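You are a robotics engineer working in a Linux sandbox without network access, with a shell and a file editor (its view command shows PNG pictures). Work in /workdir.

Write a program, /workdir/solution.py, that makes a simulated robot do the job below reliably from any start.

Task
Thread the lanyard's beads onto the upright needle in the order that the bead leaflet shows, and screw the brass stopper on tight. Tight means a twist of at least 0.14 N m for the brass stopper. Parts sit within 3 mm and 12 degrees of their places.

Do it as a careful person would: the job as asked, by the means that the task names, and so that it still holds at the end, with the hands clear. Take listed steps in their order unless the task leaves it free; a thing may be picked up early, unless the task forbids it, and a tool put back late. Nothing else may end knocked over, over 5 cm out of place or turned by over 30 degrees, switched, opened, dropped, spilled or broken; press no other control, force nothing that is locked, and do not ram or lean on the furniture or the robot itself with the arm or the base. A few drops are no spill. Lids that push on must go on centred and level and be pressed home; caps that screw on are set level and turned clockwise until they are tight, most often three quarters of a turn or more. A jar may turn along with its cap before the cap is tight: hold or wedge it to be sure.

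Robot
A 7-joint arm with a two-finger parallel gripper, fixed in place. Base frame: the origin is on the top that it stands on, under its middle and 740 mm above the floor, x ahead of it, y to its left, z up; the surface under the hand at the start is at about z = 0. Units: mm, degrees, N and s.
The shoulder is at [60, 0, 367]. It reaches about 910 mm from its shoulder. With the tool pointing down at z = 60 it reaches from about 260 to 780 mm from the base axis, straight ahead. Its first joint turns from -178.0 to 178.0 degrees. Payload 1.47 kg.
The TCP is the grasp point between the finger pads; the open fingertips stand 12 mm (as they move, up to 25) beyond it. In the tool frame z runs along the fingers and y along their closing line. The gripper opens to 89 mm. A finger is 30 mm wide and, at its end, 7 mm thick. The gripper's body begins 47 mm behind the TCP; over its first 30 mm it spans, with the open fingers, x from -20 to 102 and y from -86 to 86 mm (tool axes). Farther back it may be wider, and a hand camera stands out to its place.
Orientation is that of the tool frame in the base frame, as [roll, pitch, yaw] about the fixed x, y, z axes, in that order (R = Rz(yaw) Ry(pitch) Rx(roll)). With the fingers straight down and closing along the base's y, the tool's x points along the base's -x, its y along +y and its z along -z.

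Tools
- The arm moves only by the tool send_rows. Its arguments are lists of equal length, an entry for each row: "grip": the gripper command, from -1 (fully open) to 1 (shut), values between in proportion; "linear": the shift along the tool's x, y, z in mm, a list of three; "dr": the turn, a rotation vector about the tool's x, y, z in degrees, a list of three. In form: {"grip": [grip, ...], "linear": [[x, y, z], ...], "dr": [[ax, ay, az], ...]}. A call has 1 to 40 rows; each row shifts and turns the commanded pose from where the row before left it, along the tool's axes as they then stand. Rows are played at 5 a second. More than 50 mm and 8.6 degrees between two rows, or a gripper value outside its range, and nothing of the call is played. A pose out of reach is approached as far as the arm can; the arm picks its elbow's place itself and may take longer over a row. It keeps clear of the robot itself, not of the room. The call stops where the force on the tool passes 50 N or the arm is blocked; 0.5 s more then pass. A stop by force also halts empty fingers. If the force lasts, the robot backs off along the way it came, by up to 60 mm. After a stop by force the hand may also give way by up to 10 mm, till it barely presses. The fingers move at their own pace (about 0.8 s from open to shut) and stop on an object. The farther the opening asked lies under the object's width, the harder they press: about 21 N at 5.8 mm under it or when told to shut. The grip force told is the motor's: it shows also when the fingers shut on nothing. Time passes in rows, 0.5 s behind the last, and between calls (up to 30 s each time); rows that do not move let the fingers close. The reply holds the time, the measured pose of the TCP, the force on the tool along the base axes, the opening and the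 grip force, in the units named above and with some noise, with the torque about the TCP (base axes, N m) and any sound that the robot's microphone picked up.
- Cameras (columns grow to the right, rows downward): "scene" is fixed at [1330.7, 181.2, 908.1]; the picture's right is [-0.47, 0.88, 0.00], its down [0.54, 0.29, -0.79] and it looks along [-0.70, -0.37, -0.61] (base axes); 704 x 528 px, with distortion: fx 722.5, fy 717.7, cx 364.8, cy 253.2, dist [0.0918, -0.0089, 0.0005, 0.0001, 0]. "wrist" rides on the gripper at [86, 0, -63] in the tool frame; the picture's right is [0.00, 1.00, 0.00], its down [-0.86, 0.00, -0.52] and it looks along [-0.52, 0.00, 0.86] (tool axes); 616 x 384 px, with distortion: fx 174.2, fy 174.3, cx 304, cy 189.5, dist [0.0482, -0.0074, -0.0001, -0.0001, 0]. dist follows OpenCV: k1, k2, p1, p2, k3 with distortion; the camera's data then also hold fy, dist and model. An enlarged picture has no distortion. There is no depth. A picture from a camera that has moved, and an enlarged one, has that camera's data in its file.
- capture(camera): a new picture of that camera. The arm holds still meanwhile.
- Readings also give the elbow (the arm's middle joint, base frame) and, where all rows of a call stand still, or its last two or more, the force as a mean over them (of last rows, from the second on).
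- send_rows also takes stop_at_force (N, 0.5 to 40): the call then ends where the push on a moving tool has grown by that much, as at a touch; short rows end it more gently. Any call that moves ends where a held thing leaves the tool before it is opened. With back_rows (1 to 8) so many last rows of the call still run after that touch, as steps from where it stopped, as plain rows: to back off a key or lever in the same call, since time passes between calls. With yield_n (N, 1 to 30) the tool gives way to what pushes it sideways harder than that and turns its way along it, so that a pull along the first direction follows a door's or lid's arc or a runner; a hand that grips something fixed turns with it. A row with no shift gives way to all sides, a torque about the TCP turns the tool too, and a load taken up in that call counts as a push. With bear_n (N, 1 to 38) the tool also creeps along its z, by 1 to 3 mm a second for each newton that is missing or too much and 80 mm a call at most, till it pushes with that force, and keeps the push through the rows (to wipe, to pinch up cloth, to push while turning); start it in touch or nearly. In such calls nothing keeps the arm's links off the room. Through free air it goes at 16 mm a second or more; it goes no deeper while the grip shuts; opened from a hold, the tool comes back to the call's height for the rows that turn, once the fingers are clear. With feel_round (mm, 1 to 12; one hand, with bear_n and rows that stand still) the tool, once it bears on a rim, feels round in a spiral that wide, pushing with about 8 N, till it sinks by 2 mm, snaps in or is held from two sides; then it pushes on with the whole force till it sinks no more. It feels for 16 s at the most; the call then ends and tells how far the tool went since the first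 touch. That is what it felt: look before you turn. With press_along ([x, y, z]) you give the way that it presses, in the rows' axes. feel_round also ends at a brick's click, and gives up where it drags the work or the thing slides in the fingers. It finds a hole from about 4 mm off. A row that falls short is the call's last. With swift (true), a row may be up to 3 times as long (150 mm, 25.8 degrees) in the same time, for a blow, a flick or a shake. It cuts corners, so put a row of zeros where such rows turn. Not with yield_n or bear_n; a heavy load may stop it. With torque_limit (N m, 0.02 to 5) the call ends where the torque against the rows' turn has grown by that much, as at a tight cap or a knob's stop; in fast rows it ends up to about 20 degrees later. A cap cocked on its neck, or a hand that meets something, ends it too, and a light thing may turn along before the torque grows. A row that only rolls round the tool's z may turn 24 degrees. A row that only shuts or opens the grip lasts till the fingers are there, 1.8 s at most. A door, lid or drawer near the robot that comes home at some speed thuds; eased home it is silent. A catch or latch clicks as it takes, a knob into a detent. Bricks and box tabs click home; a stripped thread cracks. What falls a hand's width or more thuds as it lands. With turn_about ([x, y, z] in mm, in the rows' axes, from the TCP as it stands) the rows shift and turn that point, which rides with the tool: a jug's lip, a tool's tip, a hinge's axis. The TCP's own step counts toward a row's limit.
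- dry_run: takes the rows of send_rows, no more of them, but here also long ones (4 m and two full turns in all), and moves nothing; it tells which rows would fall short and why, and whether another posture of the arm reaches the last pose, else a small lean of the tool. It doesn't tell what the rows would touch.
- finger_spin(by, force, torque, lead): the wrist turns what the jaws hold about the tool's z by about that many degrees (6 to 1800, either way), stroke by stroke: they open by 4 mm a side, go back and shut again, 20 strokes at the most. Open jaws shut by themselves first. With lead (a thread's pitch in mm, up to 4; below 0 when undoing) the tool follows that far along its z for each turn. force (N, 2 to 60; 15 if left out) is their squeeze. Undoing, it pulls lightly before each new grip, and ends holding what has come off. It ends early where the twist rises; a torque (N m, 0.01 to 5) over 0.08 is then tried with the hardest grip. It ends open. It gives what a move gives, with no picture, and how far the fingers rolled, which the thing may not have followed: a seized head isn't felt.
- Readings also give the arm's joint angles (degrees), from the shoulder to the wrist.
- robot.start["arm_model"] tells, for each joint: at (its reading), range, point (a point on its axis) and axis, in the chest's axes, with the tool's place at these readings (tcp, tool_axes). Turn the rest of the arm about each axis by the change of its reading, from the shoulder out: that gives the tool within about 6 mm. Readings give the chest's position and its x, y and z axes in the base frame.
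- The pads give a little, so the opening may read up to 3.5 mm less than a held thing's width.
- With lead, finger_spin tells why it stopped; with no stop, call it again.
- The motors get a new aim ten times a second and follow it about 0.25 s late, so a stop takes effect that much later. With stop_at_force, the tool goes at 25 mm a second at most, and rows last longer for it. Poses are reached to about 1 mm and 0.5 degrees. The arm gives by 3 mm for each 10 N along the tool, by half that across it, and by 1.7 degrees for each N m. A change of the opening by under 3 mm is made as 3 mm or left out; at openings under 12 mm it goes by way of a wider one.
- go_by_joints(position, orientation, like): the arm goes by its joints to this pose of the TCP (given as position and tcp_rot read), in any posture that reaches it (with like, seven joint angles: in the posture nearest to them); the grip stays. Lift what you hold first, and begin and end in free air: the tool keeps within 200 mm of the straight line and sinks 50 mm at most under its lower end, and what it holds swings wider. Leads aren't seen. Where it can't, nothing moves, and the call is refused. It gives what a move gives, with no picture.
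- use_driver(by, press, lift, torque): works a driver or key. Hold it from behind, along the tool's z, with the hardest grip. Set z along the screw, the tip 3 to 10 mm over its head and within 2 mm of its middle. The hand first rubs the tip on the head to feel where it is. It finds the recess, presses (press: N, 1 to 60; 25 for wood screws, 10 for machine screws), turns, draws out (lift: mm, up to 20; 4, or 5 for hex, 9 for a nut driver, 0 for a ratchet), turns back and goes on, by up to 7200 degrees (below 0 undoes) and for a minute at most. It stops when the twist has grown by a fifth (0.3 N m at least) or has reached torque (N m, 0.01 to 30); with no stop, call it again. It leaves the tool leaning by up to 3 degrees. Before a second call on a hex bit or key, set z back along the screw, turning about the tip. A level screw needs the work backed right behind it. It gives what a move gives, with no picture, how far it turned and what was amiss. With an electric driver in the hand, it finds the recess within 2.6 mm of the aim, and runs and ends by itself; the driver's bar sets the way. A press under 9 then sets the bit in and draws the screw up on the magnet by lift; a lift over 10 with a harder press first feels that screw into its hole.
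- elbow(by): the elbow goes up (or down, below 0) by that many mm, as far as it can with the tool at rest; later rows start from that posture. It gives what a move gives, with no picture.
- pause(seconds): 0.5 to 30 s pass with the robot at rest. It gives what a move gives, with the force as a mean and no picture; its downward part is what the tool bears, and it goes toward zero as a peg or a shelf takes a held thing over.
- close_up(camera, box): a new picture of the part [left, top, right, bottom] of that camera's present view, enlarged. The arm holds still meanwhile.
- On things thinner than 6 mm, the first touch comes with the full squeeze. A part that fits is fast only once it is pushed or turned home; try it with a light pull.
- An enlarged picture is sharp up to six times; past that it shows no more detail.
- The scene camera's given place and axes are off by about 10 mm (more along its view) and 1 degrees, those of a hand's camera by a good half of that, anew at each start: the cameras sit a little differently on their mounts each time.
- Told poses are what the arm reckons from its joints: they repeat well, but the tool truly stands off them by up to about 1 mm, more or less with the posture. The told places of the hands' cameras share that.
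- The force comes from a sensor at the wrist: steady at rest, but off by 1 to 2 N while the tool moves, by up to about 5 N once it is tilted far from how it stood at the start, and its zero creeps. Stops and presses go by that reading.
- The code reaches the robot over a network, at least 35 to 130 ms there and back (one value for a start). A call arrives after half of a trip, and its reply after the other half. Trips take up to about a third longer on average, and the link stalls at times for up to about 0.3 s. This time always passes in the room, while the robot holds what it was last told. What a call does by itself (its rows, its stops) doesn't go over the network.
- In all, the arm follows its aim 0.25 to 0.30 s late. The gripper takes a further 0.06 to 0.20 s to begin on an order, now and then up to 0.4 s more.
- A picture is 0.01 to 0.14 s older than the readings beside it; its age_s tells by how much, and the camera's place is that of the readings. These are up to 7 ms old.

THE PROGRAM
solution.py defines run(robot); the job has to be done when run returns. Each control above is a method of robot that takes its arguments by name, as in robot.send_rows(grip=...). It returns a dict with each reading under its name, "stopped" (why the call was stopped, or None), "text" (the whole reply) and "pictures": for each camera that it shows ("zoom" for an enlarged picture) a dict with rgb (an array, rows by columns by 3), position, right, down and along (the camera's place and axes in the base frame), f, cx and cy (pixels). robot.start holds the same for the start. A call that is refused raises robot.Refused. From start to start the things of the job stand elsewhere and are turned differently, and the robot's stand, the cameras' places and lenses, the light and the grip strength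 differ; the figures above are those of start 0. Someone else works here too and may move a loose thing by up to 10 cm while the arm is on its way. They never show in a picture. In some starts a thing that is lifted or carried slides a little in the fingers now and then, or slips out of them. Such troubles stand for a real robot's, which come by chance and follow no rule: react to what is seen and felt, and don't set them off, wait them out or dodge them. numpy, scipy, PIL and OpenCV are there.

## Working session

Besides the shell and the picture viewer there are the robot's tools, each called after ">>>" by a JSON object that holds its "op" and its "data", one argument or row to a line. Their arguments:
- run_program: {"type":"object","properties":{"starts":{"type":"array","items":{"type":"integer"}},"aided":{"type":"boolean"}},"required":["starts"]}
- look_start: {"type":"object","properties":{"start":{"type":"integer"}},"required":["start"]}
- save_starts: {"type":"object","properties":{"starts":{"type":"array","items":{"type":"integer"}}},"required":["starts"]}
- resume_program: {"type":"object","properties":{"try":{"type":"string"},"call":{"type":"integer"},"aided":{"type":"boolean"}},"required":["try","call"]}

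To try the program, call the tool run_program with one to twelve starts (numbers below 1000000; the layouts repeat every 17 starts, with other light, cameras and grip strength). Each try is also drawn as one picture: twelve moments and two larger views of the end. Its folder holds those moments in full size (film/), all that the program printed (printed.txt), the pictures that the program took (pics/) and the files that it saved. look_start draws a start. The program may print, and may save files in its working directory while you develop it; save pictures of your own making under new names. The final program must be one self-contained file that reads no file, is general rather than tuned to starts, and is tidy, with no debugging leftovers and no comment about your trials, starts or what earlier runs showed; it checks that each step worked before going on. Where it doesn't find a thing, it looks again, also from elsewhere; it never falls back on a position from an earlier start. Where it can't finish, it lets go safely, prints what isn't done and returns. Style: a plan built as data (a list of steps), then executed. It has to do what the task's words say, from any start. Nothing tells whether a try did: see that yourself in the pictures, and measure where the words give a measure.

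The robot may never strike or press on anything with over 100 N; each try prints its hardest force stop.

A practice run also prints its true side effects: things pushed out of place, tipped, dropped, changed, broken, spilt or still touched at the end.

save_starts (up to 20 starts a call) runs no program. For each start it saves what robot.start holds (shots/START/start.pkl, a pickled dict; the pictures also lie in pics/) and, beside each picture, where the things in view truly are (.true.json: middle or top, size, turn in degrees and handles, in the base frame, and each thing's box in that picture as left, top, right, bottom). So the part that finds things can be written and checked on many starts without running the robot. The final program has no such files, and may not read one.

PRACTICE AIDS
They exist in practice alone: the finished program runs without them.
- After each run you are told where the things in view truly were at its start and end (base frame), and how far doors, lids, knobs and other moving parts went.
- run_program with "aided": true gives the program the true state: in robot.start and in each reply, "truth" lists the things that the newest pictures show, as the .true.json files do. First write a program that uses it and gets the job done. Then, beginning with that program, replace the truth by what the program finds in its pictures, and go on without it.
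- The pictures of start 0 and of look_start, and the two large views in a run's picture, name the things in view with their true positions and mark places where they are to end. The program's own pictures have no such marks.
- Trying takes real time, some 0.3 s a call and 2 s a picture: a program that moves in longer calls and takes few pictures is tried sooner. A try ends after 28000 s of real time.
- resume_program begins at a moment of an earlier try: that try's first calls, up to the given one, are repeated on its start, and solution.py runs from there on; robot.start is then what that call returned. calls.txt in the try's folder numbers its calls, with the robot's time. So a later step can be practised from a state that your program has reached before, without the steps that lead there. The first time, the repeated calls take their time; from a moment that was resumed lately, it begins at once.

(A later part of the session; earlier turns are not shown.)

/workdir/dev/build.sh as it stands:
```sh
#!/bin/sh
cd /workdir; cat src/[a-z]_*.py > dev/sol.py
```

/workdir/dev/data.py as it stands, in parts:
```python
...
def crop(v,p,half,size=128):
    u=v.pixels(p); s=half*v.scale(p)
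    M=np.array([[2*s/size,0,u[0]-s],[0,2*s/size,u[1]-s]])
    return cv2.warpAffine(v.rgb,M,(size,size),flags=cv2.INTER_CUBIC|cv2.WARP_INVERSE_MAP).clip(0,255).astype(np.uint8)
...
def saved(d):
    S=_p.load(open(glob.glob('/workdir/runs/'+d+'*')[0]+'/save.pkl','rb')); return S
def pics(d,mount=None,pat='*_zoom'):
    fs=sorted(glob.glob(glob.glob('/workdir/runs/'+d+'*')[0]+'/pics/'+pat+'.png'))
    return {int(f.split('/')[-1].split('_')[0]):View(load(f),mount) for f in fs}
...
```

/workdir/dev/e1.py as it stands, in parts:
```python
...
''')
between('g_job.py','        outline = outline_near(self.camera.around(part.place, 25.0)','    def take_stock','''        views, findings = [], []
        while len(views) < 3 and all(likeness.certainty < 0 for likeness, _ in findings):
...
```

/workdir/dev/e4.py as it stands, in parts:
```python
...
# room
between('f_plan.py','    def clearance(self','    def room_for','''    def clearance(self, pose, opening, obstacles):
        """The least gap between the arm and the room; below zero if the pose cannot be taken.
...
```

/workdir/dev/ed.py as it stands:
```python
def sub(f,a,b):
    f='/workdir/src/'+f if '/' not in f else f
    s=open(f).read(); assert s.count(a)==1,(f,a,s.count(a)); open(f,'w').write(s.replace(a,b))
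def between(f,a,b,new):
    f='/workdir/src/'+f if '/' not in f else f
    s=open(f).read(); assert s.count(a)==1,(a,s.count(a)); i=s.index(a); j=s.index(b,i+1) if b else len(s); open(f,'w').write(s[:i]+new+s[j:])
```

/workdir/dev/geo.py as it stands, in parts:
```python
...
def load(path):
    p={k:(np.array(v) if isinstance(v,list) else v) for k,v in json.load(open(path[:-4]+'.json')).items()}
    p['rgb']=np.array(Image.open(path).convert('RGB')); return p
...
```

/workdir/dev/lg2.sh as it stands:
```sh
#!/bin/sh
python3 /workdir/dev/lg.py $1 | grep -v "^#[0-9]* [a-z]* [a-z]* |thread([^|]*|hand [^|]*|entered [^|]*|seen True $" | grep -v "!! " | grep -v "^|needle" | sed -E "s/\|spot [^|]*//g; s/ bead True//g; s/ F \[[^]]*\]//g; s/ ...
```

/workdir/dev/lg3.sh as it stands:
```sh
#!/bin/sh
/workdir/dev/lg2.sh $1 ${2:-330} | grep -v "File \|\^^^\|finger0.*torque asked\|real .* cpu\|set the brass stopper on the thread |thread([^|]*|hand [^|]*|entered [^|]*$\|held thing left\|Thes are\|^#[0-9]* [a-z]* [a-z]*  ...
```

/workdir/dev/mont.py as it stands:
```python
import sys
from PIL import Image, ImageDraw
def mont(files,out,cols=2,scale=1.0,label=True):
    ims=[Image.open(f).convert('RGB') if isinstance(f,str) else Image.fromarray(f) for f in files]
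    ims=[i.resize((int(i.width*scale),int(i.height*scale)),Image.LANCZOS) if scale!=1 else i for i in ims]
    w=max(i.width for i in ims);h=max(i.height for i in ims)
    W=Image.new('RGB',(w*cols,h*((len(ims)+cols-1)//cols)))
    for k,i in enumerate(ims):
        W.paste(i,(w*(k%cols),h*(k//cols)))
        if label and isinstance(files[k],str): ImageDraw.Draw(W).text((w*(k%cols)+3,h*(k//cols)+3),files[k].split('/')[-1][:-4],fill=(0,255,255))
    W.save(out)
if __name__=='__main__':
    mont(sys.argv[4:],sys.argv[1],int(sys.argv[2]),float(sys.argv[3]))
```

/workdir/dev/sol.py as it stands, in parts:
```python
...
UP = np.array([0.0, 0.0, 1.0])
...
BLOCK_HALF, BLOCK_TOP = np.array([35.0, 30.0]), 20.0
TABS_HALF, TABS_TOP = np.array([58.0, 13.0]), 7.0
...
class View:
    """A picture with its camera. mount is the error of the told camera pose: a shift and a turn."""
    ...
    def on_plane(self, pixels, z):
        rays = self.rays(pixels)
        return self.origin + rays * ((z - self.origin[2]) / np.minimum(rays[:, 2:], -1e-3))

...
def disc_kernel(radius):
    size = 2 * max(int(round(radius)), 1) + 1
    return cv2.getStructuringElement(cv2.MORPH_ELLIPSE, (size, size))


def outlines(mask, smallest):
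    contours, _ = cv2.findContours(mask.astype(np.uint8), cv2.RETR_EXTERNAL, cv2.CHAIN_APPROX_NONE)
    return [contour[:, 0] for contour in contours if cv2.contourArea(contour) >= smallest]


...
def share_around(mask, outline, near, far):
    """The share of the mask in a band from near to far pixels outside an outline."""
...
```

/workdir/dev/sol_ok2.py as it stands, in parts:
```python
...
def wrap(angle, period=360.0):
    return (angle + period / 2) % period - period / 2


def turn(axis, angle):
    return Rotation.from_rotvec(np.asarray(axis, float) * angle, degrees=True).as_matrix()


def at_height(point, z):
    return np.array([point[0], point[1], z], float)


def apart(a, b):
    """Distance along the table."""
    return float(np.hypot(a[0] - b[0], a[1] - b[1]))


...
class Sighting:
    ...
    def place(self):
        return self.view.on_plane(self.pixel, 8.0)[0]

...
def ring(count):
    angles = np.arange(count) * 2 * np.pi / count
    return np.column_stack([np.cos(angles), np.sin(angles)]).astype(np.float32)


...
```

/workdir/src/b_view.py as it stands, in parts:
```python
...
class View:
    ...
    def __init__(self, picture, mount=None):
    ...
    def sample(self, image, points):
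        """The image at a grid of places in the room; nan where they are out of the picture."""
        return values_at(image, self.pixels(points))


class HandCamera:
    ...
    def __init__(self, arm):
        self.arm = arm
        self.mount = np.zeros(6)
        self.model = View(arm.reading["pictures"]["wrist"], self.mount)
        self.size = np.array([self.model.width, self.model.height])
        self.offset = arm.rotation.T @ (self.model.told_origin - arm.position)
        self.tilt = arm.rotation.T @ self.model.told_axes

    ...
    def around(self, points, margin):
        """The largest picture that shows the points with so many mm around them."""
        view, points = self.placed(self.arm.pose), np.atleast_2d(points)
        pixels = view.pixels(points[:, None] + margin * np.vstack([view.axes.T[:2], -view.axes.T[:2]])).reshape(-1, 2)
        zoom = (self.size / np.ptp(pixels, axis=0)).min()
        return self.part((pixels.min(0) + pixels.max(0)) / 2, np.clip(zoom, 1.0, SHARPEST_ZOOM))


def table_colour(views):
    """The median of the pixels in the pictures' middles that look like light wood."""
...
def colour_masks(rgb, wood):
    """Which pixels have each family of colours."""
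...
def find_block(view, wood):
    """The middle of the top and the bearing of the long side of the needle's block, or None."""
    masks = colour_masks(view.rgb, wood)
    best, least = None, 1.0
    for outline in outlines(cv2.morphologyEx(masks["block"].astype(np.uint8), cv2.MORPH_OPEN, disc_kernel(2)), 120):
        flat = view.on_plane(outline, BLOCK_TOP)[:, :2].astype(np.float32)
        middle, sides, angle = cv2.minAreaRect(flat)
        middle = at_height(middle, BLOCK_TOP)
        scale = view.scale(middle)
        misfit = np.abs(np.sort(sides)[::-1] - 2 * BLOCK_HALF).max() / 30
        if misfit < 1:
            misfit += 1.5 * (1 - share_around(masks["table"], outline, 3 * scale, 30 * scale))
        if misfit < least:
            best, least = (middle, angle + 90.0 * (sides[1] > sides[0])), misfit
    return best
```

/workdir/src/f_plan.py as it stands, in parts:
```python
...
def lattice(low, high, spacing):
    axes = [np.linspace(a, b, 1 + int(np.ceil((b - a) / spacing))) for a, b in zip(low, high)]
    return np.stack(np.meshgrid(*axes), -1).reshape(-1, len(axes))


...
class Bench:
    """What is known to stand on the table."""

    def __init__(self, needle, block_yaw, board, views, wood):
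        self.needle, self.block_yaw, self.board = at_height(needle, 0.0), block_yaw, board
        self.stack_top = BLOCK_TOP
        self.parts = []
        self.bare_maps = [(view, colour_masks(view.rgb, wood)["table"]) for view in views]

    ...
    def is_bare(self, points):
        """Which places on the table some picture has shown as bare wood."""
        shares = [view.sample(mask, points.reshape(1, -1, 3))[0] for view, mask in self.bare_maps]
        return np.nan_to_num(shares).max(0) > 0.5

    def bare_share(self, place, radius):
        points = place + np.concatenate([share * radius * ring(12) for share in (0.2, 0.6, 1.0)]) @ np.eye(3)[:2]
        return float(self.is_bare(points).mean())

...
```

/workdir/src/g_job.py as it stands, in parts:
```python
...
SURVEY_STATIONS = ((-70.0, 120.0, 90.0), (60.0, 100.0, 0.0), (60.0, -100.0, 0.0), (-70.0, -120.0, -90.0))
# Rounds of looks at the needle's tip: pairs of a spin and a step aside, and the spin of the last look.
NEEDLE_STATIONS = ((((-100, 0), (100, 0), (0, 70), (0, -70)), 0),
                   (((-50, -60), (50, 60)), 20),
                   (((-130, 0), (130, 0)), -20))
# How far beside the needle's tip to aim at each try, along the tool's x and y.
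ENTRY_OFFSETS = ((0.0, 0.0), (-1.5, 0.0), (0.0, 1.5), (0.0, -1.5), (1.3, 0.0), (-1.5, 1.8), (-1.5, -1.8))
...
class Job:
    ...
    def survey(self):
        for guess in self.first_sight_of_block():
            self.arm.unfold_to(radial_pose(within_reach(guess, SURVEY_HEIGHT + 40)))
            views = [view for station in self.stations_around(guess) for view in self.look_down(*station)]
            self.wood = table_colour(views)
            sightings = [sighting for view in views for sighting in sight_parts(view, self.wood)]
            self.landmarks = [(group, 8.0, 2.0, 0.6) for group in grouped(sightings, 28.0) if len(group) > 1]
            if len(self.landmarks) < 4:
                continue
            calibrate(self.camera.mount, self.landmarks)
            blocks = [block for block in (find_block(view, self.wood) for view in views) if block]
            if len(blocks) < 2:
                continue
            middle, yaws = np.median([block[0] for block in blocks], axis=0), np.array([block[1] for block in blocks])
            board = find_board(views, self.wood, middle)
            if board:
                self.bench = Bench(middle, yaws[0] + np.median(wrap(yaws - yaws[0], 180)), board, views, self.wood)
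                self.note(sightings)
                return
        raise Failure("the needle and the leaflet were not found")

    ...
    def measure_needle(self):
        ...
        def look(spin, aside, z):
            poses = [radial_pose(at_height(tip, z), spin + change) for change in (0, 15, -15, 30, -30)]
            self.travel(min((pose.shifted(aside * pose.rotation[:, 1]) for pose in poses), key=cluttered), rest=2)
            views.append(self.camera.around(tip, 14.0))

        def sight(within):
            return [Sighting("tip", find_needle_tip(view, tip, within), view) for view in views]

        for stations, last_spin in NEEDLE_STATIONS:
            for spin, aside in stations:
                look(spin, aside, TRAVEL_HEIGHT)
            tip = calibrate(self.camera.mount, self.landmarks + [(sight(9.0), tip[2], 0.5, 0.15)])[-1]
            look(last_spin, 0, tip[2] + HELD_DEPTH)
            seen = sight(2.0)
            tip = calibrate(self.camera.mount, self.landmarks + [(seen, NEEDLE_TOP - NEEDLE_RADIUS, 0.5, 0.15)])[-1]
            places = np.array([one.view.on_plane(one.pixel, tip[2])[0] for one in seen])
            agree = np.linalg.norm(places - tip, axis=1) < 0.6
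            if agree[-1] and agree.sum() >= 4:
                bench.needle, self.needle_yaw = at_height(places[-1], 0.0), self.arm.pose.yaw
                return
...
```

```bash
cd /workdir/dev; python3 - <<'E'
from ed import *
between('f_plan.py','    def __init__(self, needle, block_yaw','    def bare_share','''    def __init__(self, needle, side_yaw, board, views, wood):
        self.needle, self.board = at_height(needle, 0.0), board
        self.stack_top = BLOCK_TOP
        self.parts = []
        self.bare_maps = [(view, colour_masks(view.rgb, wood)["table"]) for view in views]
        self.block_yaw = min((side_yaw, side_yaw + 90), key=self.bare_at_tabs)

    def forget(self, part):
        self.parts = [other for other in self.parts if other is not part]

    def bareness(self, points):
        """For each picture, whether it shows bare wood at each place; nan where it does not show the place."""
        return np.array([view.sample(mask, points[None])[0] for view, mask in self.bare_maps])

    def bare_at_tabs(self, block_yaw):
        """How much bare wood there is where the tabs at the block's short sides would be."""
        tab = lattice([BLOCK_HALF[0] + 4, 3 - TABS_HALF[1], TABS_TOP], [*(TABS_HALF - 3), TABS_TOP], 4.0)
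        return np.nanmean(self.bareness(self.needle + np.vstack([tab, tab * [-1, 1, 1]]) @ turn(UP, block_yaw).T))

''')
sub('f_plan.py','''        points = place + np.concatenate([share * radius * ring(12) for share in (0.2, 0.6, 1.0)]) @ np.eye(3)[:2]
        return float(self.is_bare(points).mean())''','''        """How much of the table around a place some picture has shown as bare wood."""
        points = place + np.concatenate([share * radius * ring(12) for share in (0.2, 0.6, 1.0)]) @ np.eye(3)[:2]
        return float((np.nan_to_num(self.bareness(points)).max(0) > 0.5).mean())''')
sub('g_job.py','wrap(yaws - yaws[0], 180)','wrap(yaws - yaws[0], 90)')
sub('b_view.py','''the bearing of the long side of the needle's block''','''the bearing of a side of the needle's block''')
sub('b_view.py','''(middle, angle + 90.0 * (sides[1] > sides[0])), misfit''','''(middle, angle), misfit''')
E
grep -n "is_bare" ../src/*.py; sh build.sh; cat > t28.py <<'E'
from data import *
TRUE={0:0,1:135,2:0,3:0,4:135,5:0,6:0,7:90,8:0,9:0,10:0,11:45,12:0,13:90,14:0,15:45,16:0}
for d in sorted(glob.glob('/workdir/runs/02[5-6]_*')):
    r=d.split('/')[-1]; n=int(r.split('start')[1])
    e=[s for s in saved(r) if s['tag']=='end'][0]; b=e['bench']
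    P=pics(r,e['mount']); views=[P[k] for k in sorted(P)[:8]]
    wood=table_colour(views)
    blocks=[x for x in (find_block(v,wood) for v in views) if x]
    middle, yaws = np.median([block[0] for block in blocks], axis=0), np.array([block[1] for block in blocks])
    B=Bench(middle, yaws[0] + np.median(wrap(yaws - yaws[0], 90)), b.board, views, wood)
    print(n,len(blocks),'err %.1f'%wrap(B.block_yaw-TRUE[n%17],180),(middle-b.needle)[:2].round(1),'%.2f %.2f'%(B.bare_at_tabs(B.block_yaw),B.bare_at_tabs(B.block_yaw+90)), B.bare_share(b.needle+[100,0,0],40))
E
python3 t28.py
```

```text
150 8 err 0.1 [ 0.8 -3. ] 0.26 0.83 0.9722222222222222
156 8 err 0.2 [ 0.7 -1.3] 0.25 0.93 1.0
159 8 err -0.4 [ 0.2 -1.5] 0.22 0.82 1.0
160 7 err -0.4 [3.3 0.4] 0.30 1.00 1.0
161 7 err -0.5 [-0.3 -2.7] 0.30 1.00 1.0
162 8 err -0.3 [ 0.5 -0.5] 0.21 0.84 1.0
163 8 err -0.4 [ 0.8 -1.4] 0.23 1.00 1.0
164 8 err 0.0 [0.  0.1] 0.16 1.00 0.9722222222222222
165 7 err 0.1 [-2.3 -1.5] 0.23 1.00 1.0
166 8 err -0.1 [2.1 0.6] 0.21 0.98 1.0
167 7 err -0.2 [-0.3 -1.9] 0.19 0.80 0.9722222222222222
168 8 err -0.4 [0.3 0.2] 0.31 1.00 0.9722222222222222
139 8 err -0.4 [ 0.6 -2.3] 0.23 0.89 1.0
150 8 err 0.1 [ 0.5 -2.3] 0.27 0.82 0.9722222222222222
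156 8 err -0.2 [ 0.6 -1.4] 0.25 0.93 1.0
169 8 err -0.2 [ 0.8 -1.5] 0.19 0.98 1.0
170 7 err -0.1 [ 1.3 -3.8] 0.40 1.00 1.0
171 8 err -0.1 [-0.1  0.2] 0.15 0.98 1.0
172 8 err 0.1 [ 0.  -1.2] 0.17 1.00 0.9722222222222222
173 8 err -0.4 [ 0.4 -1.3] 0.16 0.91 1.0
174 8 err 0.1 [-0.1 -0.8] 0.15 1.00 1.0
175 8 err -0.2 [ 0.4 -0.4] 0.23 1.00 0.9722222222222222
176 6 err -0.8 [ 0.8 -7.4] 0.43 0.79 1.0
177 8 err -0.1 [ 2.1 -0.6] 0.17 1.00 1.0
```

```bash
cd /workdir/dev; cat > t29.py <<'E'
from data import *
import sol
def fb2(view, wood):
    masks = colour_masks(view.rgb, wood)
    best, least = None, 1.0
    for outline in outlines(cv2.morphologyEx(masks["block"].astype(np.uint8), cv2.MORPH_OPEN, disc_kernel(2)), 120):
        hulls=[cv2.convexHull(view.on_plane(outline, z)[:, :2].astype(np.float32)) for z in (0.,BLOCK_TOP)]
        area,flat=cv2.intersectConvexConvex(*hulls)
        if area<100: continue
        middle, sides, angle = cv2.minAreaRect(flat)
        middle = at_height(middle, BLOCK_TOP)
        scale = view.scale(middle)
        misfit = np.abs(np.sort(sides)[::-1] - 2 * BLOCK_HALF).max() / 30
        if misfit < 1:
            misfit += 1.5 * (1 - share_around(masks["table"], outline, 3 * scale, 30 * scale))
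        if misfit < least:
            best, least = (middle, angle, sides), misfit
    return best
R=[]
for d in sorted(glob.glob('/workdir/runs/02[1-6]_*')):
    r=d.split('/')[-1]; n=int(r.split('start')[1])
    try: e=[s for s in saved(r) if s['tag']=='end'][0]; b=e['bench']
    except Exception: continue
    fs=sorted(glob.glob(d+'/pics/*_zoom.png'))[:8]
    views=[View(load(f),e['mount']) for f in fs]
    if len(views)<8: continue
    wood=table_colour(views); row=[n]
    for f in (find_block,fb2):
        blocks=[x for x in (f(v,wood) for v in views) if x]
        M=np.array([x[0] for x in blocks])-b.needle
        row+=[len(blocks),np.hypot(*np.median(M,axis=0)[:2]),np.median(np.hypot(*M[:,:2].T))]
    row+=list(np.median([sorted(x[2]) for x in blocks],axis=0))
    R.append(row)
R=np.array(R); np.set_printoptions(precision=1,suppress=True,linewidth=200)
print(R[np.argsort(-R[:,2])][:6]); print(R[np.argsort(-R[:,5])][:6]); print(R.mean(0),R.min(0))
E
python3 t29.py
```

```text
[[176.    6.    7.4   7.8   7.    6.9   6.9  69.2  74.3]
 [146.    8.    4.3   5.8   8.    3.4   4.   65.9  71. ]
 [170.    7.    4.    4.7   7.    2.4   2.4  62.   69.5]
 [160.    7.    3.3   4.2   7.    1.1   1.1  59.3  68.1]
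 [156.    7.    3.2   4.3   7.    1.2   1.2  60.6  69.8]
 [150.    8.    3.1   4.7   8.    1.9   2.1  61.4  69.3]]
[[176.    6.    7.4   7.8   7.    6.9   6.9  69.2  74.3]
 [146.    8.    4.3   5.8   8.    3.4   4.   65.9  71. ]
 [170.    7.    4.    4.7   7.    2.4   2.4  62.   69.5]
 [150.    8.    3.1   4.7   8.    1.9   2.1  61.4  69.3]
 [139.    8.    2.6   4.1   8.    1.7   1.8  59.   70. ]
 [167.    7.    1.9   2.9   7.    1.7   1.9  60.2  68.3]]
[156.3   7.7   1.8   4.2   7.6   1.1   1.2  59.9  69.3] [135.    6.    0.1   2.8   7.    0.1   0.2  58.1  67. ]
```

```bash
cd /workdir/dev; cat > t30.py <<'E'
from data import *
rows=[]
for r in ('026_start176','022_start146'):
    e=[s for s in saved(r) if s['tag']=='end'][0]; b=e['bench']
    fs=sorted(glob.glob('/workdir/runs/'+r+'/pics/*_zoom.png'))[:8]
    views=[View(load(f),e['mount']) for f in fs]; wood=table_colour(views)
    a=[];m=[]
    for v in views[::2]:
        a.append(crop(v,at_height(b.needle,20),75,220))
        v.rgb=np.repeat(colour_masks(v.rgb,wood)['block'][...,None],3,-1).astype(np.float32)*255
        m.append(crop(v,at_height(b.needle,20),75,220))
    rows+= [np.hstack(a),np.hstack(m)]
cv2.imwrite('/workdir/view/blk.png',np.vstack(rows)[...,::-1])
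E
python3 t30.py; grep -n "intersectConvex" ../src/*.py
```

```text
(no output)
```

View /workdir/view/blk.png

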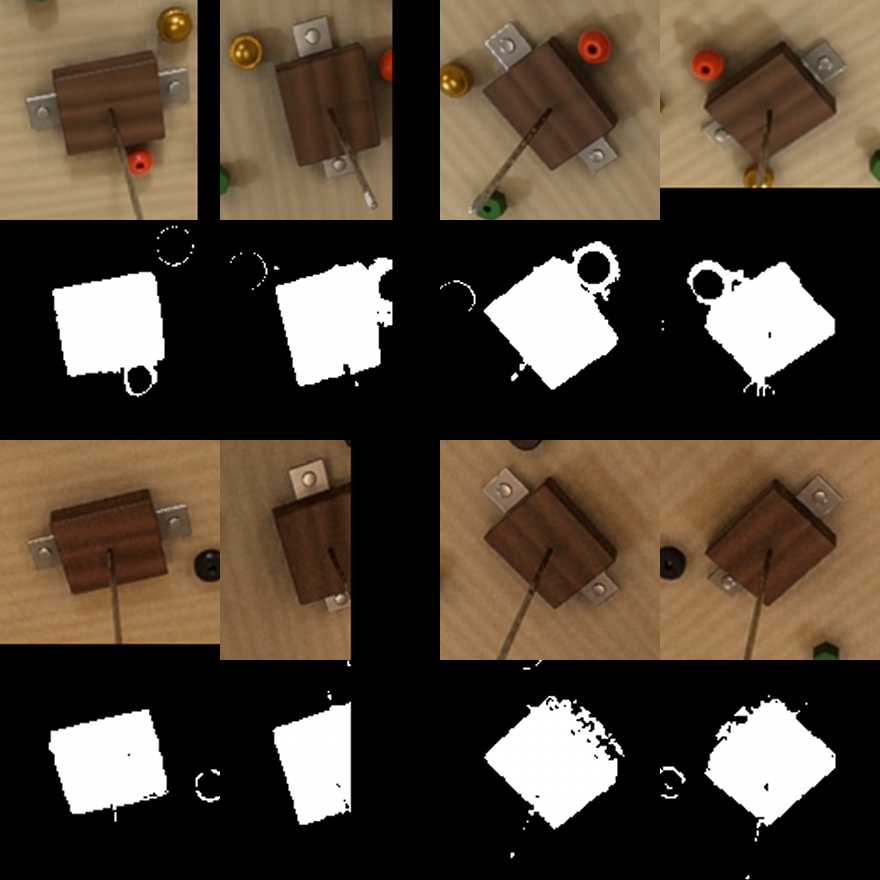

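```bash
cd /workdir/dev; cat > t31.py <<'E'
from data import *
def fb2(view, wood, k=2):
    masks = colour_masks(view.rgb, wood)
    best, least = None, 1.0
    for outline in outlines(cv2.morphologyEx(masks["block"].astype(np.uint8), cv2.MORPH_OPEN, disc_kernel(k)), 120):
        hulls=[cv2.convexHull(view.on_plane(outline, z)[:, :2].astype(np.float32)) for z in (0.,BLOCK_TOP)]
        area,flat=cv2.intersectConvexConvex(*hulls)
        if area<100: continue
        middle, sides, angle = cv2.minAreaRect(flat)
        middle = at_height(middle, BLOCK_TOP)
        scale = view.scale(middle)
        misfit = np.abs(np.sort(sides)[::-1] - 2 * BLOCK_HALF).max() / 30
        if misfit < 1:
            misfit += 1.5 * (1 - share_around(masks["table"], outline, 3 * scale, 30 * scale))
        if misfit < least:
            best, least = (middle, angle, misfit), misfit
    return best
if __name__=='__main__':
  cnt={}
  for d in sorted(glob.glob('/workdir/runs/01[5-9]_*')+glob.glob('/workdir/runs/02[1-6]_*')):
    r=d.split('/')[-1]; n=int(r.split('start')[1])
    try: b=[s for s in saved(r) if s['tag']=='end'][0]['bench']
    except Exception: continue
    for cam in ('scene','wrist'):
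        f=glob.glob(d+'/pics/000_%s.png'%cam)
        if not f: continue
        v=View(load(f[0])); w=table_colour([v])
        for name,fn in (('old',find_block),('new',fb2)):
            x=fn(v,w); k='none' if x is None else 'ok' if apart(x[0],b.needle)<50 else 'WRONG'
            cnt.setdefault((cam,name,k),[]).append(n)
  for k in sorted(cnt): print(k,len(cnt[k]),cnt[k] if k[2]=='WRONG' else '')
E
python3 t31.py
```

```text
('scene', 'new', 'ok') 71 
('scene', 'old', 'WRONG') 1 [170]
('scene', 'old', 'ok') 70 
('wrist', 'new', 'none') 2 
('wrist', 'new', 'ok') 69 
('wrist', 'old', 'none') 2 
('wrist', 'old', 'ok') 69 
```

```bash
cd /workdir/dev; python3 - <<'E'
from ed import *
sub('b_view.py','''        flat = view.on_plane(outline, BLOCK_TOP)[:, :2].astype(np.float32)
        middle, sides, angle = cv2.minAreaRect(flat)
''','''        hulls = [cv2.convexHull(view.on_plane(outline, z)[:, :2].astype(np.float32)) for z in (0.0, BLOCK_TOP)]
        area, footprint = cv2.intersectConvexConvex(*hulls)
        if area < BLOCK_HALF.prod():
            continue
        middle, sides, angle = cv2.minAreaRect(footprint)
''')
sub('g_job.py','''# Rounds of looks at the needle's tip: pairs of a spin and a step aside, and the spin of the last look.
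NEEDLE_STATIONS = ((((-100, 0), (100, 0), (0, 70), (0, -70)), 0),
                   (((-50, -60), (50, 60)), 20),
                   (((-130, 0), (130, 0)), -20))
''','''# Rounds of looks at the needle's tip: pairs of a spin and a step aside, the last look's spin, how far to search.
NEEDLE_ROUNDS = ((((-100, 0), (100, 0), (0, 70), (0, -70)), 0, 9.0),
                 (((-50, -60), (50, 60)), 20, 12.0),
                 (((-130, 0), (130, 0)), -20, 15.0))
''')
sub('g_job.py','for stations, last_spin in NEEDLE_STATIONS:','for stations, last_spin, within in NEEDLE_ROUNDS:')
sub('g_job.py','sight(9.0)','sight(within)')
sub('g_job.py','self.camera.around(tip, 14.0)','self.camera.around(tip, 18.0)')
E
sh build.sh; awk 'length>120{print FILENAME": "FNR": "length": "$0}' ../src/*.py; python3 - <<'E'
import sys; sys.path.insert(0,'/workdir/dev')
from data import *
import json
for r in ('026_start176','026_start170'):
    P=pics(r); k=sorted(P)[8:14]; print([ (round(P[i].focal/174.2,2)) for i in k])
E
```

```text
[6.0, 6.0, 6.04, 6.05, 6.01, 3.56]
[6.01, 6.01, 6.05, 6.05, 6.0, 3.77]
```

```bash
cd /workdir/dev; python3 - <<'E'
from ed import *
sub('g_job.py','self.camera.around(tip, 18.0)','self.camera.around(tip, 14.0)')
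E
sh build.sh; python3 -c "import sol"; cat ../solution.py
```

```text
import sys; sys.path.insert(0,'/workdir/dev')
from spy import run
```

>>> {"op": "run_program", "data": {
  "starts": [175,176,178,179,180,181,182,183,184,185,193,196],
  "aided": true
}}

```text
start 175: the program ran to its end; ended at 536 s after 241 calls; force stops 0; side effects: none; picture: runs/027_start175/film.png
truly, at the start (base frame, mm): disc bead middle [670.0, -247.0, 5.0], turned -31.0 degrees; round bead middle [509.0, -369.0, 9.0], turned 73.0 degrees; barrel bead middle [669.0, -201.0, 10.0], turned -36.0 degrees; hex bead middle [433.0, -210.0, 8.0], turned -75.0 degrees; round bead middle [585.0, -381.0, 9.0], turned 113.0 degrees; hex bead middle [562.0, -236.0, 8.0], turned -47.0 degrees; barrel bead middle [779.0, -92.0, 10.0], turned -113.0 degrees; round bead middle [722.0, -233.0, 9.0], turned -48.0 degrees; disc bead middle [738.0, -289.0, 5.0], turned -55.0 degrees; brass stopper middle [455.0, -293.0, 8.0], turned 132.0 degrees
truly, at the end (base frame, mm): disc bead middle [615.0, -326.0, 25.0], turned -134.0 degrees; round bead middle [616.0, -325.0, 39.0], turned 66.0 degrees; barrel bead middle [615.0, -326.0, 58.0], turned -55.0 degrees; hex bead middle [615.0, -325.0, 75.0], turned -71.0 degrees; round bead middle [615.0, -325.0, 91.0], turned -36.0 degrees; hex bead middle [616.0, -325.0, 108.0], turned -56.0 degrees; barrel bead middle [615.0, -325.0, 125.0], turned -146.0 degrees; round bead middle [615.0, -325.0, 144.0], turned -77.0 degrees; disc bead middle [615.0, -325.0, 157.0], turned -80.0 degrees; brass stopper middle [615.0, -325.0, 170.0], turned -24.0 degrees; bead leaflet middle [624.0, -581.0, 133.0], turned -177.0 degrees

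start 176: the program ran to its end; ended at 718 s after 348 calls; force stops 0; side effects: none; picture: runs/027_start176/film.png
truly, at the start (base frame, mm): disc bead middle [586.0, -349.0, 5.0], turned -74.0 degrees; round bead middle [630.0, -274.0, 9.0], turned 177.0 degrees; barrel bead middle [401.0, -278.0, 10.0], turned -123.0 degrees; hex bead middle [687.0, -274.0, 8.0], turned 50.0 degrees; round bead middle [755.0, -180.0, 9.0], turned 164.0 degrees; hex bead middle [583.0, -133.0, 8.0], turned 58.0 degrees; barrel bead middle [664.0, -78.0, 10.0], turned -159.0 degrees; round bead middle [667.0, -14.0, 9.0], turned 42.0 degrees; disc bead middle [733.0, -348.0, 5.0], turned 61.0 degrees; brass stopper middle [665.0, -180.0, 8.0], turned 23.0 degrees; blue cord plug middle [250.0, -99.0, 7.0], turned -180.0 degrees; blue strand middle [255.0, -225.0, 4.0]
truly, at the end (base frame, mm): disc bead middle [615.0, -226.0, 25.0], turned -166.0 degrees; round bead middle [616.0, -225.0, 39.0], turned -150.0 degrees; hex bead middle [615.0, -224.0, 75.0], turned 63.0 degrees; round bead middle [615.0, -225.0, 91.0], turned 142.0 degrees; hex bead middle [614.0, -225.0, 108.0], turned 64.0 degrees; barrel bead middle [615.0, -225.0, 125.0], turned 176.0 degrees; round bead middle [616.0, -225.0, 144.0], turned 5.0 degrees; disc bead middle [615.0, -226.0, 157.0], turned 64.0 degrees; brass stopper middle [615.0, -225.0, 170.0], turned -52.0 degrees; bead leaflet middle [604.0, -491.0, 133.0], turned 178.0 degrees

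start 178: the program ran to its end; ended at 558 s after 261 calls; force stops 0; side effects: none; picture: runs/027_start178/film.png
truly, at the start (base frame, mm): disc bead middle [390.0, -127.0, 5.0], turned -43.0 degrees; round bead middle [422.0, -71.0, 9.0], turned -137.0 degrees; barrel bead middle [768.0, -228.0, 10.0], turned 70.0 degrees; hex bead middle [689.0, -22.0, 8.0], turned 157.0 degrees; round bead middle [592.0, -304.0, 9.0], turned -93.0 degrees; hex bead middle [634.0, -110.0, 8.0], turned -134.0 degrees; barrel bead middle [333.0, -281.0, 10.0], turned 73.0 degrees; round bead middle [518.0, -320.0, 9.0], turned -138.0 degrees; disc bead middle [434.0, -222.0, 5.0], turned 122.0 degrees; brass stopper middle [605.0, -183.0, 8.0], turned -108.0 degrees; bead leaflet middle [546.0, -468.0, 133.0], turned -179.0 degrees; blue cord plug middle [200.0, -351.0, 7.0], turned 180.0 degrees; orange cord plug middle [143.0, -351.0, 7.0], turned 180.0 degrees; blue strand middle [205.0, -225.0, 4.0]
truly, at the end (base frame, mm): disc bead middle [565.0, -225.0, 157.0], turned -76.0 degrees; round bead middle [565.0, -226.0, 39.0], turned -169.0 degrees; barrel bead middle [565.0, -225.0, 58.0], turned 59.0 degrees; hex bead middle [565.0, -226.0, 75.0], turned 116.0 degrees; round bead middle [565.0, -225.0, 91.0], turned -115.0 degrees; hex bead middle [565.0, -226.0, 108.0], turned -180.0 degrees; barrel bead middle [565.0, -225.0, 125.0], turned 71.0 degrees; round bead middle [565.0, -225.0, 144.0], turned -154.0 degrees; disc bead middle [565.0, -225.0, 25.0], turned 105.0 degrees; brass stopper middle [565.0, -225.0, 170.0], turned 5.0 degrees; bead leaflet middle [546.0, -468.0, 133.0], turned -179.0 degrees

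start 179: the program ran to its end; ended at 603 s after 284 calls; force stops 0; side effects: none; picture: runs/027_start179/film.png
truly, at the start (base frame, mm): disc bead middle [692.0, -346.0, 5.0], turned -1.0 degrees; round bead middle [571.0, -161.0, 9.0], turned 122.0 degrees; barrel bead middle [549.0, -274.0, 10.0], turned -103.0 degrees; hex bead middle [479.0, -312.0, 8.0], turned -102.0 degrees; round bead middle [456.0, -185.0, 9.0], turned 7.0 degrees; hex bead middle [430.0, -228.0, 8.0], turned -91.0 degrees; barrel bead middle [497.0, -147.0, 10.0], turned -143.0 degrees; round bead middle [561.0, -348.0, 9.0], turned -145.0 degrees; disc bead middle [554.0, -66.0, 5.0], turned -109.0 degrees; brass stopper middle [338.0, -208.0, 8.0], turned 165.0 degrees; blue cord plug middle [200.0, -351.0, 7.0], turned 180.0 degrees; orange cord plug middle [143.0, -351.0, 7.0], turned 180.0 degrees; braid chart middle [-45.0, -489.0, 133.0], turned -180.0 degrees; orange strand middle [148.0, -225.0, 4.0]; blue strand middle [205.0, -225.0, 4.0]
truly, at the end (base frame, mm): disc bead middle [565.0, -225.0, 157.0], turned 10.0 degrees; round bead middle [565.0, -225.0, 39.0], turned 146.0 degrees; barrel bead middle [565.0, -226.0, 58.0], turned -135.0 degrees; hex bead middle [564.0, -225.0, 75.0], turned -109.0 degrees; round bead middle [565.0, -225.0, 91.0], turned -52.0 degrees; hex bead middle [565.0, -225.0, 108.0], turned -58.0 degrees; barrel bead middle [564.0, -225.0, 125.0], turned -163.0 degrees; round bead middle [565.0, -225.0, 144.0], turned 123.0 degrees; disc bead middle [565.0, -225.0, 25.0], turned -141.0 degrees; brass stopper middle [565.0, -225.0, 170.0], turned 65.0 degrees; bead leaflet middle [565.0, -489.0, 133.0],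 turned -180.0 degrees

start 180: the program ran to its end; ended at 590 s after 285 calls; force stops 0; side effects: none; picture: runs/027_start180/film.png
truly, at the start (base frame, mm): disc bead middle [580.0, -314.0, 5.0], turned 68.0 degrees; round bead middle [457.0, -377.0, 9.0], turned -167.0 degrees; barrel bead middle [313.0, -357.0, 10.0], turned -166.0 degrees; hex bead middle [374.0, -300.0, 8.0], turned 28.0 degrees; round bead middle [702.0, -348.0, 9.0], turned -162.0 degrees; hex bead middle [556.0, -179.0, 8.0], turned -44.0 degrees; barrel bead middle [330.0, -175.0, 10.0], turned -78.0 degrees; round bead middle [370.0, -95.0, 9.0], turned 157.0 degrees; disc bead middle [647.0, -224.0, 5.0], turned -70.0 degrees; brass stopper middle [673.0, -147.0, 8.0], turned 85.0 degrees
truly, at the end (base frame, mm): disc bead middle [514.0, -275.0, 157.0], turned -13.0 degrees; round bead middle [515.0, -276.0, 39.0], turned -168.0 degrees; barrel bead middle [515.0, -275.0, 58.0], turned -152.0 degrees; hex bead middle [515.0, -276.0, 75.0], turned 0.0 degrees; round bead middle [515.0, -275.0, 91.0], turned -175.0 degrees; hex bead middle [516.0, -275.0, 108.0], turned -61.0 degrees; barrel bead middle [515.0, -275.0, 125.0], turned -93.0 degrees; round bead middle [515.0, -275.0, 144.0], turned 124.0 degrees; disc bead middle [515.0, -275.0, 25.0], turned 170.0 degrees; brass stopper middle [515.0, -275.0, 170.0], turned -91.0 degrees; bead leaflet middle [541.0, -543.0, 133.0], turned 180.0 degrees

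start 181: the program ran to its end; ended at 510 s after 216 calls; force stops 0; side effects: none; picture: runs/027_start181/film.png
truly, at the start (base frame, mm): disc bead middle [366.0, 266.0, 5.0], turned -113.0 degrees; round bead middle [343.0, 160.0, 9.0], turned 130.0 degrees; barrel bead middle [669.0, 134.0, 10.0], turned -151.0 degrees; hex bead middle [297.0, 146.0, 8.0], turned -33.0 degrees; round bead middle [676.0, 241.0, 9.0], turned 137.0 degrees; hex bead middle [257.0, 102.0, 8.0], turned -153.0 degrees; barrel bead middle [484.0, 423.0, 10.0], turned 20.0 degrees; round bead middle [389.0, 138.0, 9.0], turned 115.0 degrees; disc bead middle [466.0, 232.0, 5.0], turned -77.0 degrees; brass stopper middle [479.0, 4.0, 8.0], turned 119.0 degrees; bead leaflet middle [663.0, -71.0, 133.0], turned -135.0 degrees
truly, at the end (base frame, mm): disc bead middle [523.0, 135.0, 157.0], turned -134.0 degrees; round bead middle [523.0, 134.0, 39.0], turned 156.0 degrees; hex bead middle [523.0, 135.0, 75.0], turned -66.0 degrees; round bead middle [524.0, 133.0, 91.0], turned 133.0 degrees; hex bead middle [523.0, 135.0, 108.0], turned -135.0 degrees; barrel bead middle [523.0, 135.0, 125.0], turned -12.0 degrees; round bead middle [523.0, 135.0, 144.0], turned 110.0 degrees; disc bead middle [523.0, 135.0, 25.0], turned -54.0 degrees; brass stopper middle [523.0, 134.0, 170.0], turned -14.0 degrees; bead leaflet middle [663.0, -71.0, 133.0], turned -135.0 degrees

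start 182: the program ran to its end; ended at 569 s after 266 calls; force stops 1, the hardest at 50 N; side effects: none; picture: runs/027_start182/film.png
truly, at the start (base frame, mm): disc bead middle [300.0, -273.0, 5.0], turned -81.0 degrees; round bead middle [405.0, -167.0, 9.0], turned -125.0 degrees; barrel bead middle [492.0, -236.0, 10.0], turned -60.0 degrees; hex bead middle [580.0, -450.0, 8.0], turned 141.0 degrees; round bead middle [674.0, -346.0, 9.0], turned 141.0 degrees; hex bead middle [450.0, -372.0, 8.0], turned 92.0 degrees; barrel bead middle [372.0, -280.0, 10.0], turned -141.0 degrees; round bead middle [241.0, -358.0, 9.0], turned -64.0 degrees; disc bead middle [558.0, -314.0, 5.0], turned -167.0 degrees; brass stopper middle [168.0, -261.0, 8.0], turned -53.0 degrees; bead leaflet middle [324.0, -552.0, 133.0], turned 171.0 degrees
truly, at the end (base frame, mm): disc bead middle [415.0, -325.0, 25.0], turned -82.0 degrees; round bead middle [415.0, -325.0, 39.0], turned -148.0 degrees; barrel bead middle [415.0, -325.0, 58.0], turned -78.0 degrees; hex bead middle [415.0, -325.0, 75.0], turned -178.0 degrees; round bead middle [415.0, -326.0, 91.0], turned 123.0 degrees; hex bead middle [415.0, -325.0, 108.0], turned 127.0 degrees; barrel bead middle [415.0, -325.0, 125.0], turned -99.0 degrees; round bead middle [415.0, -325.0, 144.0], turned -42.0 degrees; disc bead middle [415.0, -325.0, 157.0], turned -177.0 degrees; brass stopper middle [415.0, -325.0, 170.0], turned -173.0 degrees; bead leaflet middle [324.0, -552.0, 133.0], turned 171.0 degrees

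start 183: the program ran to its end; ended at 618 s after 297 calls; force stops 0; side effects: none; picture: runs/027_start183/film.png
truly, at the start (base frame, mm): disc bead middle [97.0, 332.0, 5.0], turned -112.0 degrees; round bead middle [404.0, 206.0, 9.0], turned 171.0 degrees; barrel bead middle [323.0, 317.0, 10.0], turned -99.0 degrees; hex bead middle [268.0, 386.0, 8.0], turned 87.0 degrees; round bead middle [377.0, 673.0, 9.0], turned 146.0 degrees; hex bead middle [222.0, 344.0, 8.0], turned -21.0 degrees; barrel bead middle [330.0, 662.0, 10.0], turned 119.0 degrees; round bead middle [411.0, 306.0, 9.0], turned 118.0 degrees; disc bead middle [322.0, 599.0, 5.0], turned -22.0 degrees; brass stopper middle [367.0, 438.0, 8.0], turned -31.0 degrees
truly, at the end (base frame, mm): disc bead middle [325.0, 416.0, 157.0], turned -119.0 degrees; round bead middle [325.0, 415.0, 39.0], turned -147.0 degrees; hex bead middle [325.0, 415.0, 75.0], turned 155.0 degrees; round bead middle [325.0, 415.0, 91.0], turned 142.0 degrees; hex bead middle [325.0, 415.0, 108.0], turned -34.0 degrees; barrel bead middle [325.0, 415.0, 125.0], turned 128.0 degrees; round bead middle [325.0, 416.0, 144.0], turned 151.0 degrees; disc bead middle [325.0, 415.0, 25.0], turned -15.0 degrees; brass stopper middle [325.0, 415.0, 170.0], turned -117.0 degrees; bead leaflet middle [589.0, 408.0, 133.0], turned -92.0 degrees

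start 184: the program ran to its end; ended at 731 s after 361 calls; force stops 0; side effects: none; picture: runs/027_start184/film.png
truly, at the start (base frame, mm): disc bead middle [556.0, -317.0, 5.0], turned -49.0 degrees; round bead middle [444.0, -174.0, 9.0], turned 66.0 degrees; barrel bead middle [618.0, -319.0, 10.0], turned 115.0 degrees; hex bead middle [489.0, -317.0, 8.0], turned 167.0 degrees; round bead middle [741.0, -297.0, 9.0], turned 54.0 degrees; hex bead middle [654.0, -108.0, 8.0], turned 78.0 degrees; barrel bead middle [689.0, -293.0, 10.0], turned -43.0 degrees; round bead middle [462.0, -258.0, 9.0], turned -133.0 degrees; disc bead middle [601.0, -217.0, 5.0], turned -131.0 degrees; brass stopper middle [345.0, -115.0, 8.0], turned 0.0 degrees
truly, at the end (base frame, mm): disc bead middle [564.0, -275.0, 25.0], turned -31.0 degrees; round bead middle [566.0, -275.0, 39.0], turned 63.0 degrees; hex bead middle [566.0, -275.0, 75.0], turned -9.0 degrees; round bead middle [565.0, -275.0, 91.0], turned 13.0 degrees; hex bead middle [564.0, -275.0, 108.0], turned 56.0 degrees; barrel bead middle [565.0, -275.0, 125.0], turned -72.0 degrees; round bead middle [565.0, -275.0, 144.0], turned -153.0 degrees; disc bead middle [565.0, -276.0, 157.0], turned -95.0 degrees; brass stopper middle [565.0, -275.0, 170.0], turned -151.0 degrees; bead leaflet middle [566.0, -537.0, 133.0], turned -178.0 degrees

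start 185: the program ran to its end; ended at 458 s after 207 calls; force stops 0; side effects: none; picture: runs/027_start185/film.png
truly, at the start (base frame, mm): disc bead middle [463.0, 63.0, 5.0], turned -11.0 degrees; round bead middle [606.0, 201.0, 9.0], turned 144.0 degrees; barrel bead middle [680.0, 297.0, 10.0], turned 66.0 degrees; hex bead middle [397.0, 89.0, 8.0], turned 128.0 degrees; round bead middle [415.0, 365.0, 9.0], turned -72.0 degrees; hex bead middle [377.0, 255.0, 8.0], turned -125.0 degrees; barrel bead middle [683.0, 225.0, 10.0], turned 33.0 degrees; round bead middle [682.0, 106.0, 9.0], turned -77.0 degrees; disc bead middle [481.0, 280.0, 5.0], turned 95.0 degrees; brass stopper middle [639.0, 151.0, 8.0], turned 39.0 degrees; bead leaflet middle [710.0, -52.0, 133.0], turned -135.0 degrees; blue strand middle [269.0, -120.0, 4.0]
truly, at the end (base frame, mm): disc bead middle [523.0, 135.0, 25.0], turned 0.0 degrees; round bead middle [523.0, 134.0, 39.0], turned 149.0 degrees; hex bead middle [523.0, 134.0, 75.0], turned 112.0 degrees; round bead middle [523.0, 134.0, 91.0], turned -96.0 degrees; hex bead middle [523.0, 134.0, 108.0], turned -135.0 degrees; barrel bead middle [523.0, 135.0, 125.0], turned 41.0 degrees; round bead middle [524.0, 135.0, 144.0], turned -163.0 degrees; disc bead middle [524.0, 135.0, 157.0], turned 88.0 degrees; brass stopper middle [523.0, 134.0, 170.0], turned -88.0 degrees; bead leaflet middle [710.0, -52.0, 133.0], turned -135.0 degrees

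start 193: the program ran to its end; ended at 572 s after 260 calls; force stops 0; side effects: none; picture: runs/027_start193/film.png
truly, at the start (base frame, mm): disc bead middle [586.0, -349.0, 5.0], turned -74.0 degrees; round bead middle [630.0, -274.0, 9.0], turned 177.0 degrees; barrel bead middle [401.0, -278.0, 10.0], turned -123.0 degrees; hex bead middle [687.0, -274.0, 8.0], turned 50.0 degrees; round bead middle [755.0, -180.0, 9.0], turned 164.0 degrees; hex bead middle [583.0, -133.0, 8.0], turned 58.0 degrees; barrel bead middle [664.0, -78.0, 10.0], turned -159.0 degrees; round bead middle [667.0, -14.0, 9.0], turned 42.0 degrees; disc bead middle [733.0, -348.0, 5.0], turned 61.0 degrees; brass stopper middle [665.0, -180.0, 8.0], turned 23.0 degrees; blue cord plug middle [250.0, -99.0, 7.0], turned -180.0 degrees; orange cord plug middle [193.0, -99.0, 7.0], turned -180.0 degrees; blue strand middle [255.0, -225.0, 4.0]; orange strand middle [198.0, -225.0, 4.0]
truly, at the end (base frame, mm): disc bead middle [615.0, -225.0, 25.0], turned -158.0 degrees; round bead middle [615.0, -225.0, 39.0], turned -150.0 degrees; hex bead middle [616.0, -225.0, 75.0], turned 65.0 degrees; round bead middle [615.0, -225.0, 91.0], turned 121.0 degrees; hex bead middle [616.0, -225.0, 108.0], turned 57.0 degrees; barrel bead middle [614.0, -226.0, 125.0], turned 175.0 degrees; round bead middle [616.0, -225.0, 144.0], turned 5.0 degrees; disc bead middle [615.0, -225.0, 157.0], turned 63.0 degrees; brass stopper middle [615.0, -225.0, 170.0], turned -51.0 degrees; bead leaflet middle [604.0, -491.0, 133.0], turned 178.0 degrees

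start 196: the program ran to its end; ended at 674 s after 317 calls; force stops 0; side effects: none; picture: runs/027_start196/film.png
truly, at the start (base frame, mm): disc bead middle [692.0, -346.0, 5.0], turned -1.0 degrees; round bead middle [571.0, -161.0, 9.0], turned 122.0 degrees; barrel bead middle [549.0, -274.0, 10.0], turned -103.0 degrees; hex bead middle [479.0, -312.0, 8.0], turned -102.0 degrees; round bead middle [456.0, -185.0, 9.0], turned 7.0 degrees; hex bead middle [430.0, -228.0, 8.0], turned -91.0 degrees; barrel bead middle [497.0, -147.0, 10.0], turned -143.0 degrees; round bead middle [561.0, -348.0, 9.0], turned -145.0 degrees; disc bead middle [554.0, -66.0, 5.0], turned -109.0 degrees; brass stopper middle [338.0, -208.0, 8.0], turned 165.0 degrees; blue cord plug middle [200.0, -351.0, 7.0], turned 180.0 degrees; orange cord plug middle [143.0, -351.0, 7.0], turned 180.0 degrees; braid chart middle [-45.0, -489.0, 133.0], turned 180.0 degrees; blue strand middle [205.0, -225.0, 4.0]; orange strand middle [148.0, -225.0, 4.0]
truly, at the end (base frame, mm): disc bead middle [565.0, -225.0, 157.0], turned 9.0 degrees; round bead middle [565.0, -226.0, 39.0], turned 170.0 degrees; hex bead middle [566.0, -226.0, 75.0], turned -115.0 degrees; round bead middle [565.0, -226.0, 91.0], turned -32.0 degrees; hex bead middle [565.0, -225.0, 108.0], turned 121.0 degrees; barrel bead middle [565.0, -225.0, 125.0], turned -148.0 degrees; round bead middle [565.0, -225.0, 144.0], turned 144.0 degrees; disc bead middle [566.0, -225.0, 25.0], turned -124.0 degrees; brass stopper middle [565.0, -225.0, 170.0], turned 34.0 degrees; bead leaflet middle [565.0, -489.0, 133.0], turned 180.0 degrees
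```

```bash
cd /workdir; cp dev/sol.py dev/sol_ok3.py; dev/lg3.sh 027 240; grep -n -B7 -A3 "the arm was" runs/027_start182/log.txt | cut -c1-260 | head -30
```

```text
== 175
== 176
#43 black disc |thread(90,0,0,40) |hand [0.8 -0.1] mis 0.44 |hand [0.5 -0. ] tilt 15 mis 0.46 
#54  black disc: it has shifted in the fingers |ex 505,-306 |thread(0,0,0,40)  OK 
#120  blue barrel: it slipped out of the fingers |ex 225,-9 |shift(23,-15,9.0,40) |ex 459,-31 |erect(-0,-8,-5.5,40) |ex 575,-41 |thread(0,0,0,34)  OK 
== 178
#75 blue barrel |shift(0,10,-7.5,34) 
#77  blue barrel: it is no longer there |ex 794,-279 |shift(-10,22,-8.5,34) |ex 693,-187 |thread(0,0,0,34)  OK 
#117 yellow hex |thread(8,0,0,36) |hand [-0.9 0.3] mis 0.04  OK 
#213 set the brass stopper on the thread |shift(69,-6,-10.0,38) |ex 661,-151 |thread(0,0,0,38) |hand [-0.3 0.3] mis 0.09 |entered 4.9 [-0.2 -0.2] p1 
== 179
#70 blue barrel |shift(-69,-6,-10.0,34) 
#78  blue barrel: it slipped out of the fingers |ex 383,-305 |erect(-3,-8,-5.5,40) |ex 569,-81 |thread(0,0,0,34)  OK 
#237 set the brass stopper on the thread |thread(0,0,0,38) 
#245  brass stopper: it slipped out of the fingers |ex 451,-216 |thread(-50,0,0,38) |hand [0.5 0.4] mis 0.13 |entered 6.1 [0.3 0.2] p1 
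== 180
#48  black disc: it slipped out of the fingers |thread(10,0,0,40) |hand [0.3 0. ] tilt 15 mis 0.55 
#62  black disc: it has shifted in the fingers |ex 419,-174 |thread(60,0,0,40)  OK 
#119 yellow hex |thread(-18,0,0,36) |hand [-3.4 -0.2] mis 0.33 |hand [0.9 -0.2] tilt 57 mis 0.36 
#130  yellow hex: it has shifted in the fingers |ex 407,-359 |thread(60,0,0,36)  OK 
#234 black disc |ex 604,-343 |thread(0,0,0,40)  OK 
== 181
== 182
#55 orange round |thread(0,0,0,37) |hand [-0.9 -0.1] mis 0.10  OK 
#75 blue barrel |thread(0,0,0,34) |hand [-0.3 -0.1] mis 0.08  OK 
#95 yellow hex |thread(-27,0,0,36) |hand [-0.5 -0.4] mis 0.07  OK 
#130 green hex |shift(-14,-6,-10.0,36) |ex 502,-405 |thread(0,0,0,36) |hand [-1.5 -0.2] mis 0.06  OK 
== 183
#52 black disc |thread(0,0,0,40) |hand [-0.8 -0.3] mis 0.03  OK 
#117 red round |shift(0,15,-9.0,37) |ex 364,587 |thread(0,0,0,37) 
#135  red round: it is no longer there |ex 406,664 |shift(0,15,-9.0,37) |ex 364,586 |thread(0,0,0,37)  OK 
#249 set the brass stopper on the thread |shift(-39,-10,-10.0,38) |ex 415,508 |thread(0,0,0,38) |hand [-0.5 -0.3] mis 0.13 |entered 5.7 [-0.3 -0.1] p1 
== 184
#78 orange round |thread(0,0,0,37) |hand [2.5 -0.3] tilt 24 mis 0.59 |hand [2.8 0.8] tilt 15 mis 0.14 
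#89  orange round: it has shifted in the fingers |ex 404,-362 |thread(-20,0,0,37)  OK 
#139  yellow hex: it slipped out of the fingers |ex 507,-353 |erect(117,-8,-5.5,40) |ex 479,-369 |thread(-25,0,0,36)  OK 
#222  green hex: it slipped out of the fingers |ex 572,-117 |thread(-35,0,0,36) |hand [-0.6 -0. ] tilt 15 mis 0.25 |hand [-0.3 0. ] tilt 15 mis 0.39 
#240  green hex: it has shifted in the fingers |ex 480,-368 |thread(-59,0,0,36)  OK 
#314 set the brass stopper on the thread |thread(0,0,0,38) 
#322  brass stopper: it slipped out of the fingers |ex 428,-179 |thread(-40,0,0,38) |hand [-0.5 0.5] mis 0.13 |entered 4.9 [-0.6 0.5] p1 
== 185
== 193
== 196
#140  green hex: it slipped out of the fingers |ex 378,-105 |erect(-61,-8,-5.5,40) |ex 571,-81 |thread(29,0,0,36) 
#176  green hex: it slipped out of the fingers |ex 566,-160 |thread(-110,0,0,36) |hand [-2. 0.4] mis 0.08  OK 
#216 blue round |thread(90,0,0,37) |hand [2.2 0.4] mis 0.13 |hand [2. 0.3] mis 0.14 
#227  blue round: it has shifted in the fingers |ex 477,-308 |thread(0,0,0,37)  OK 
```

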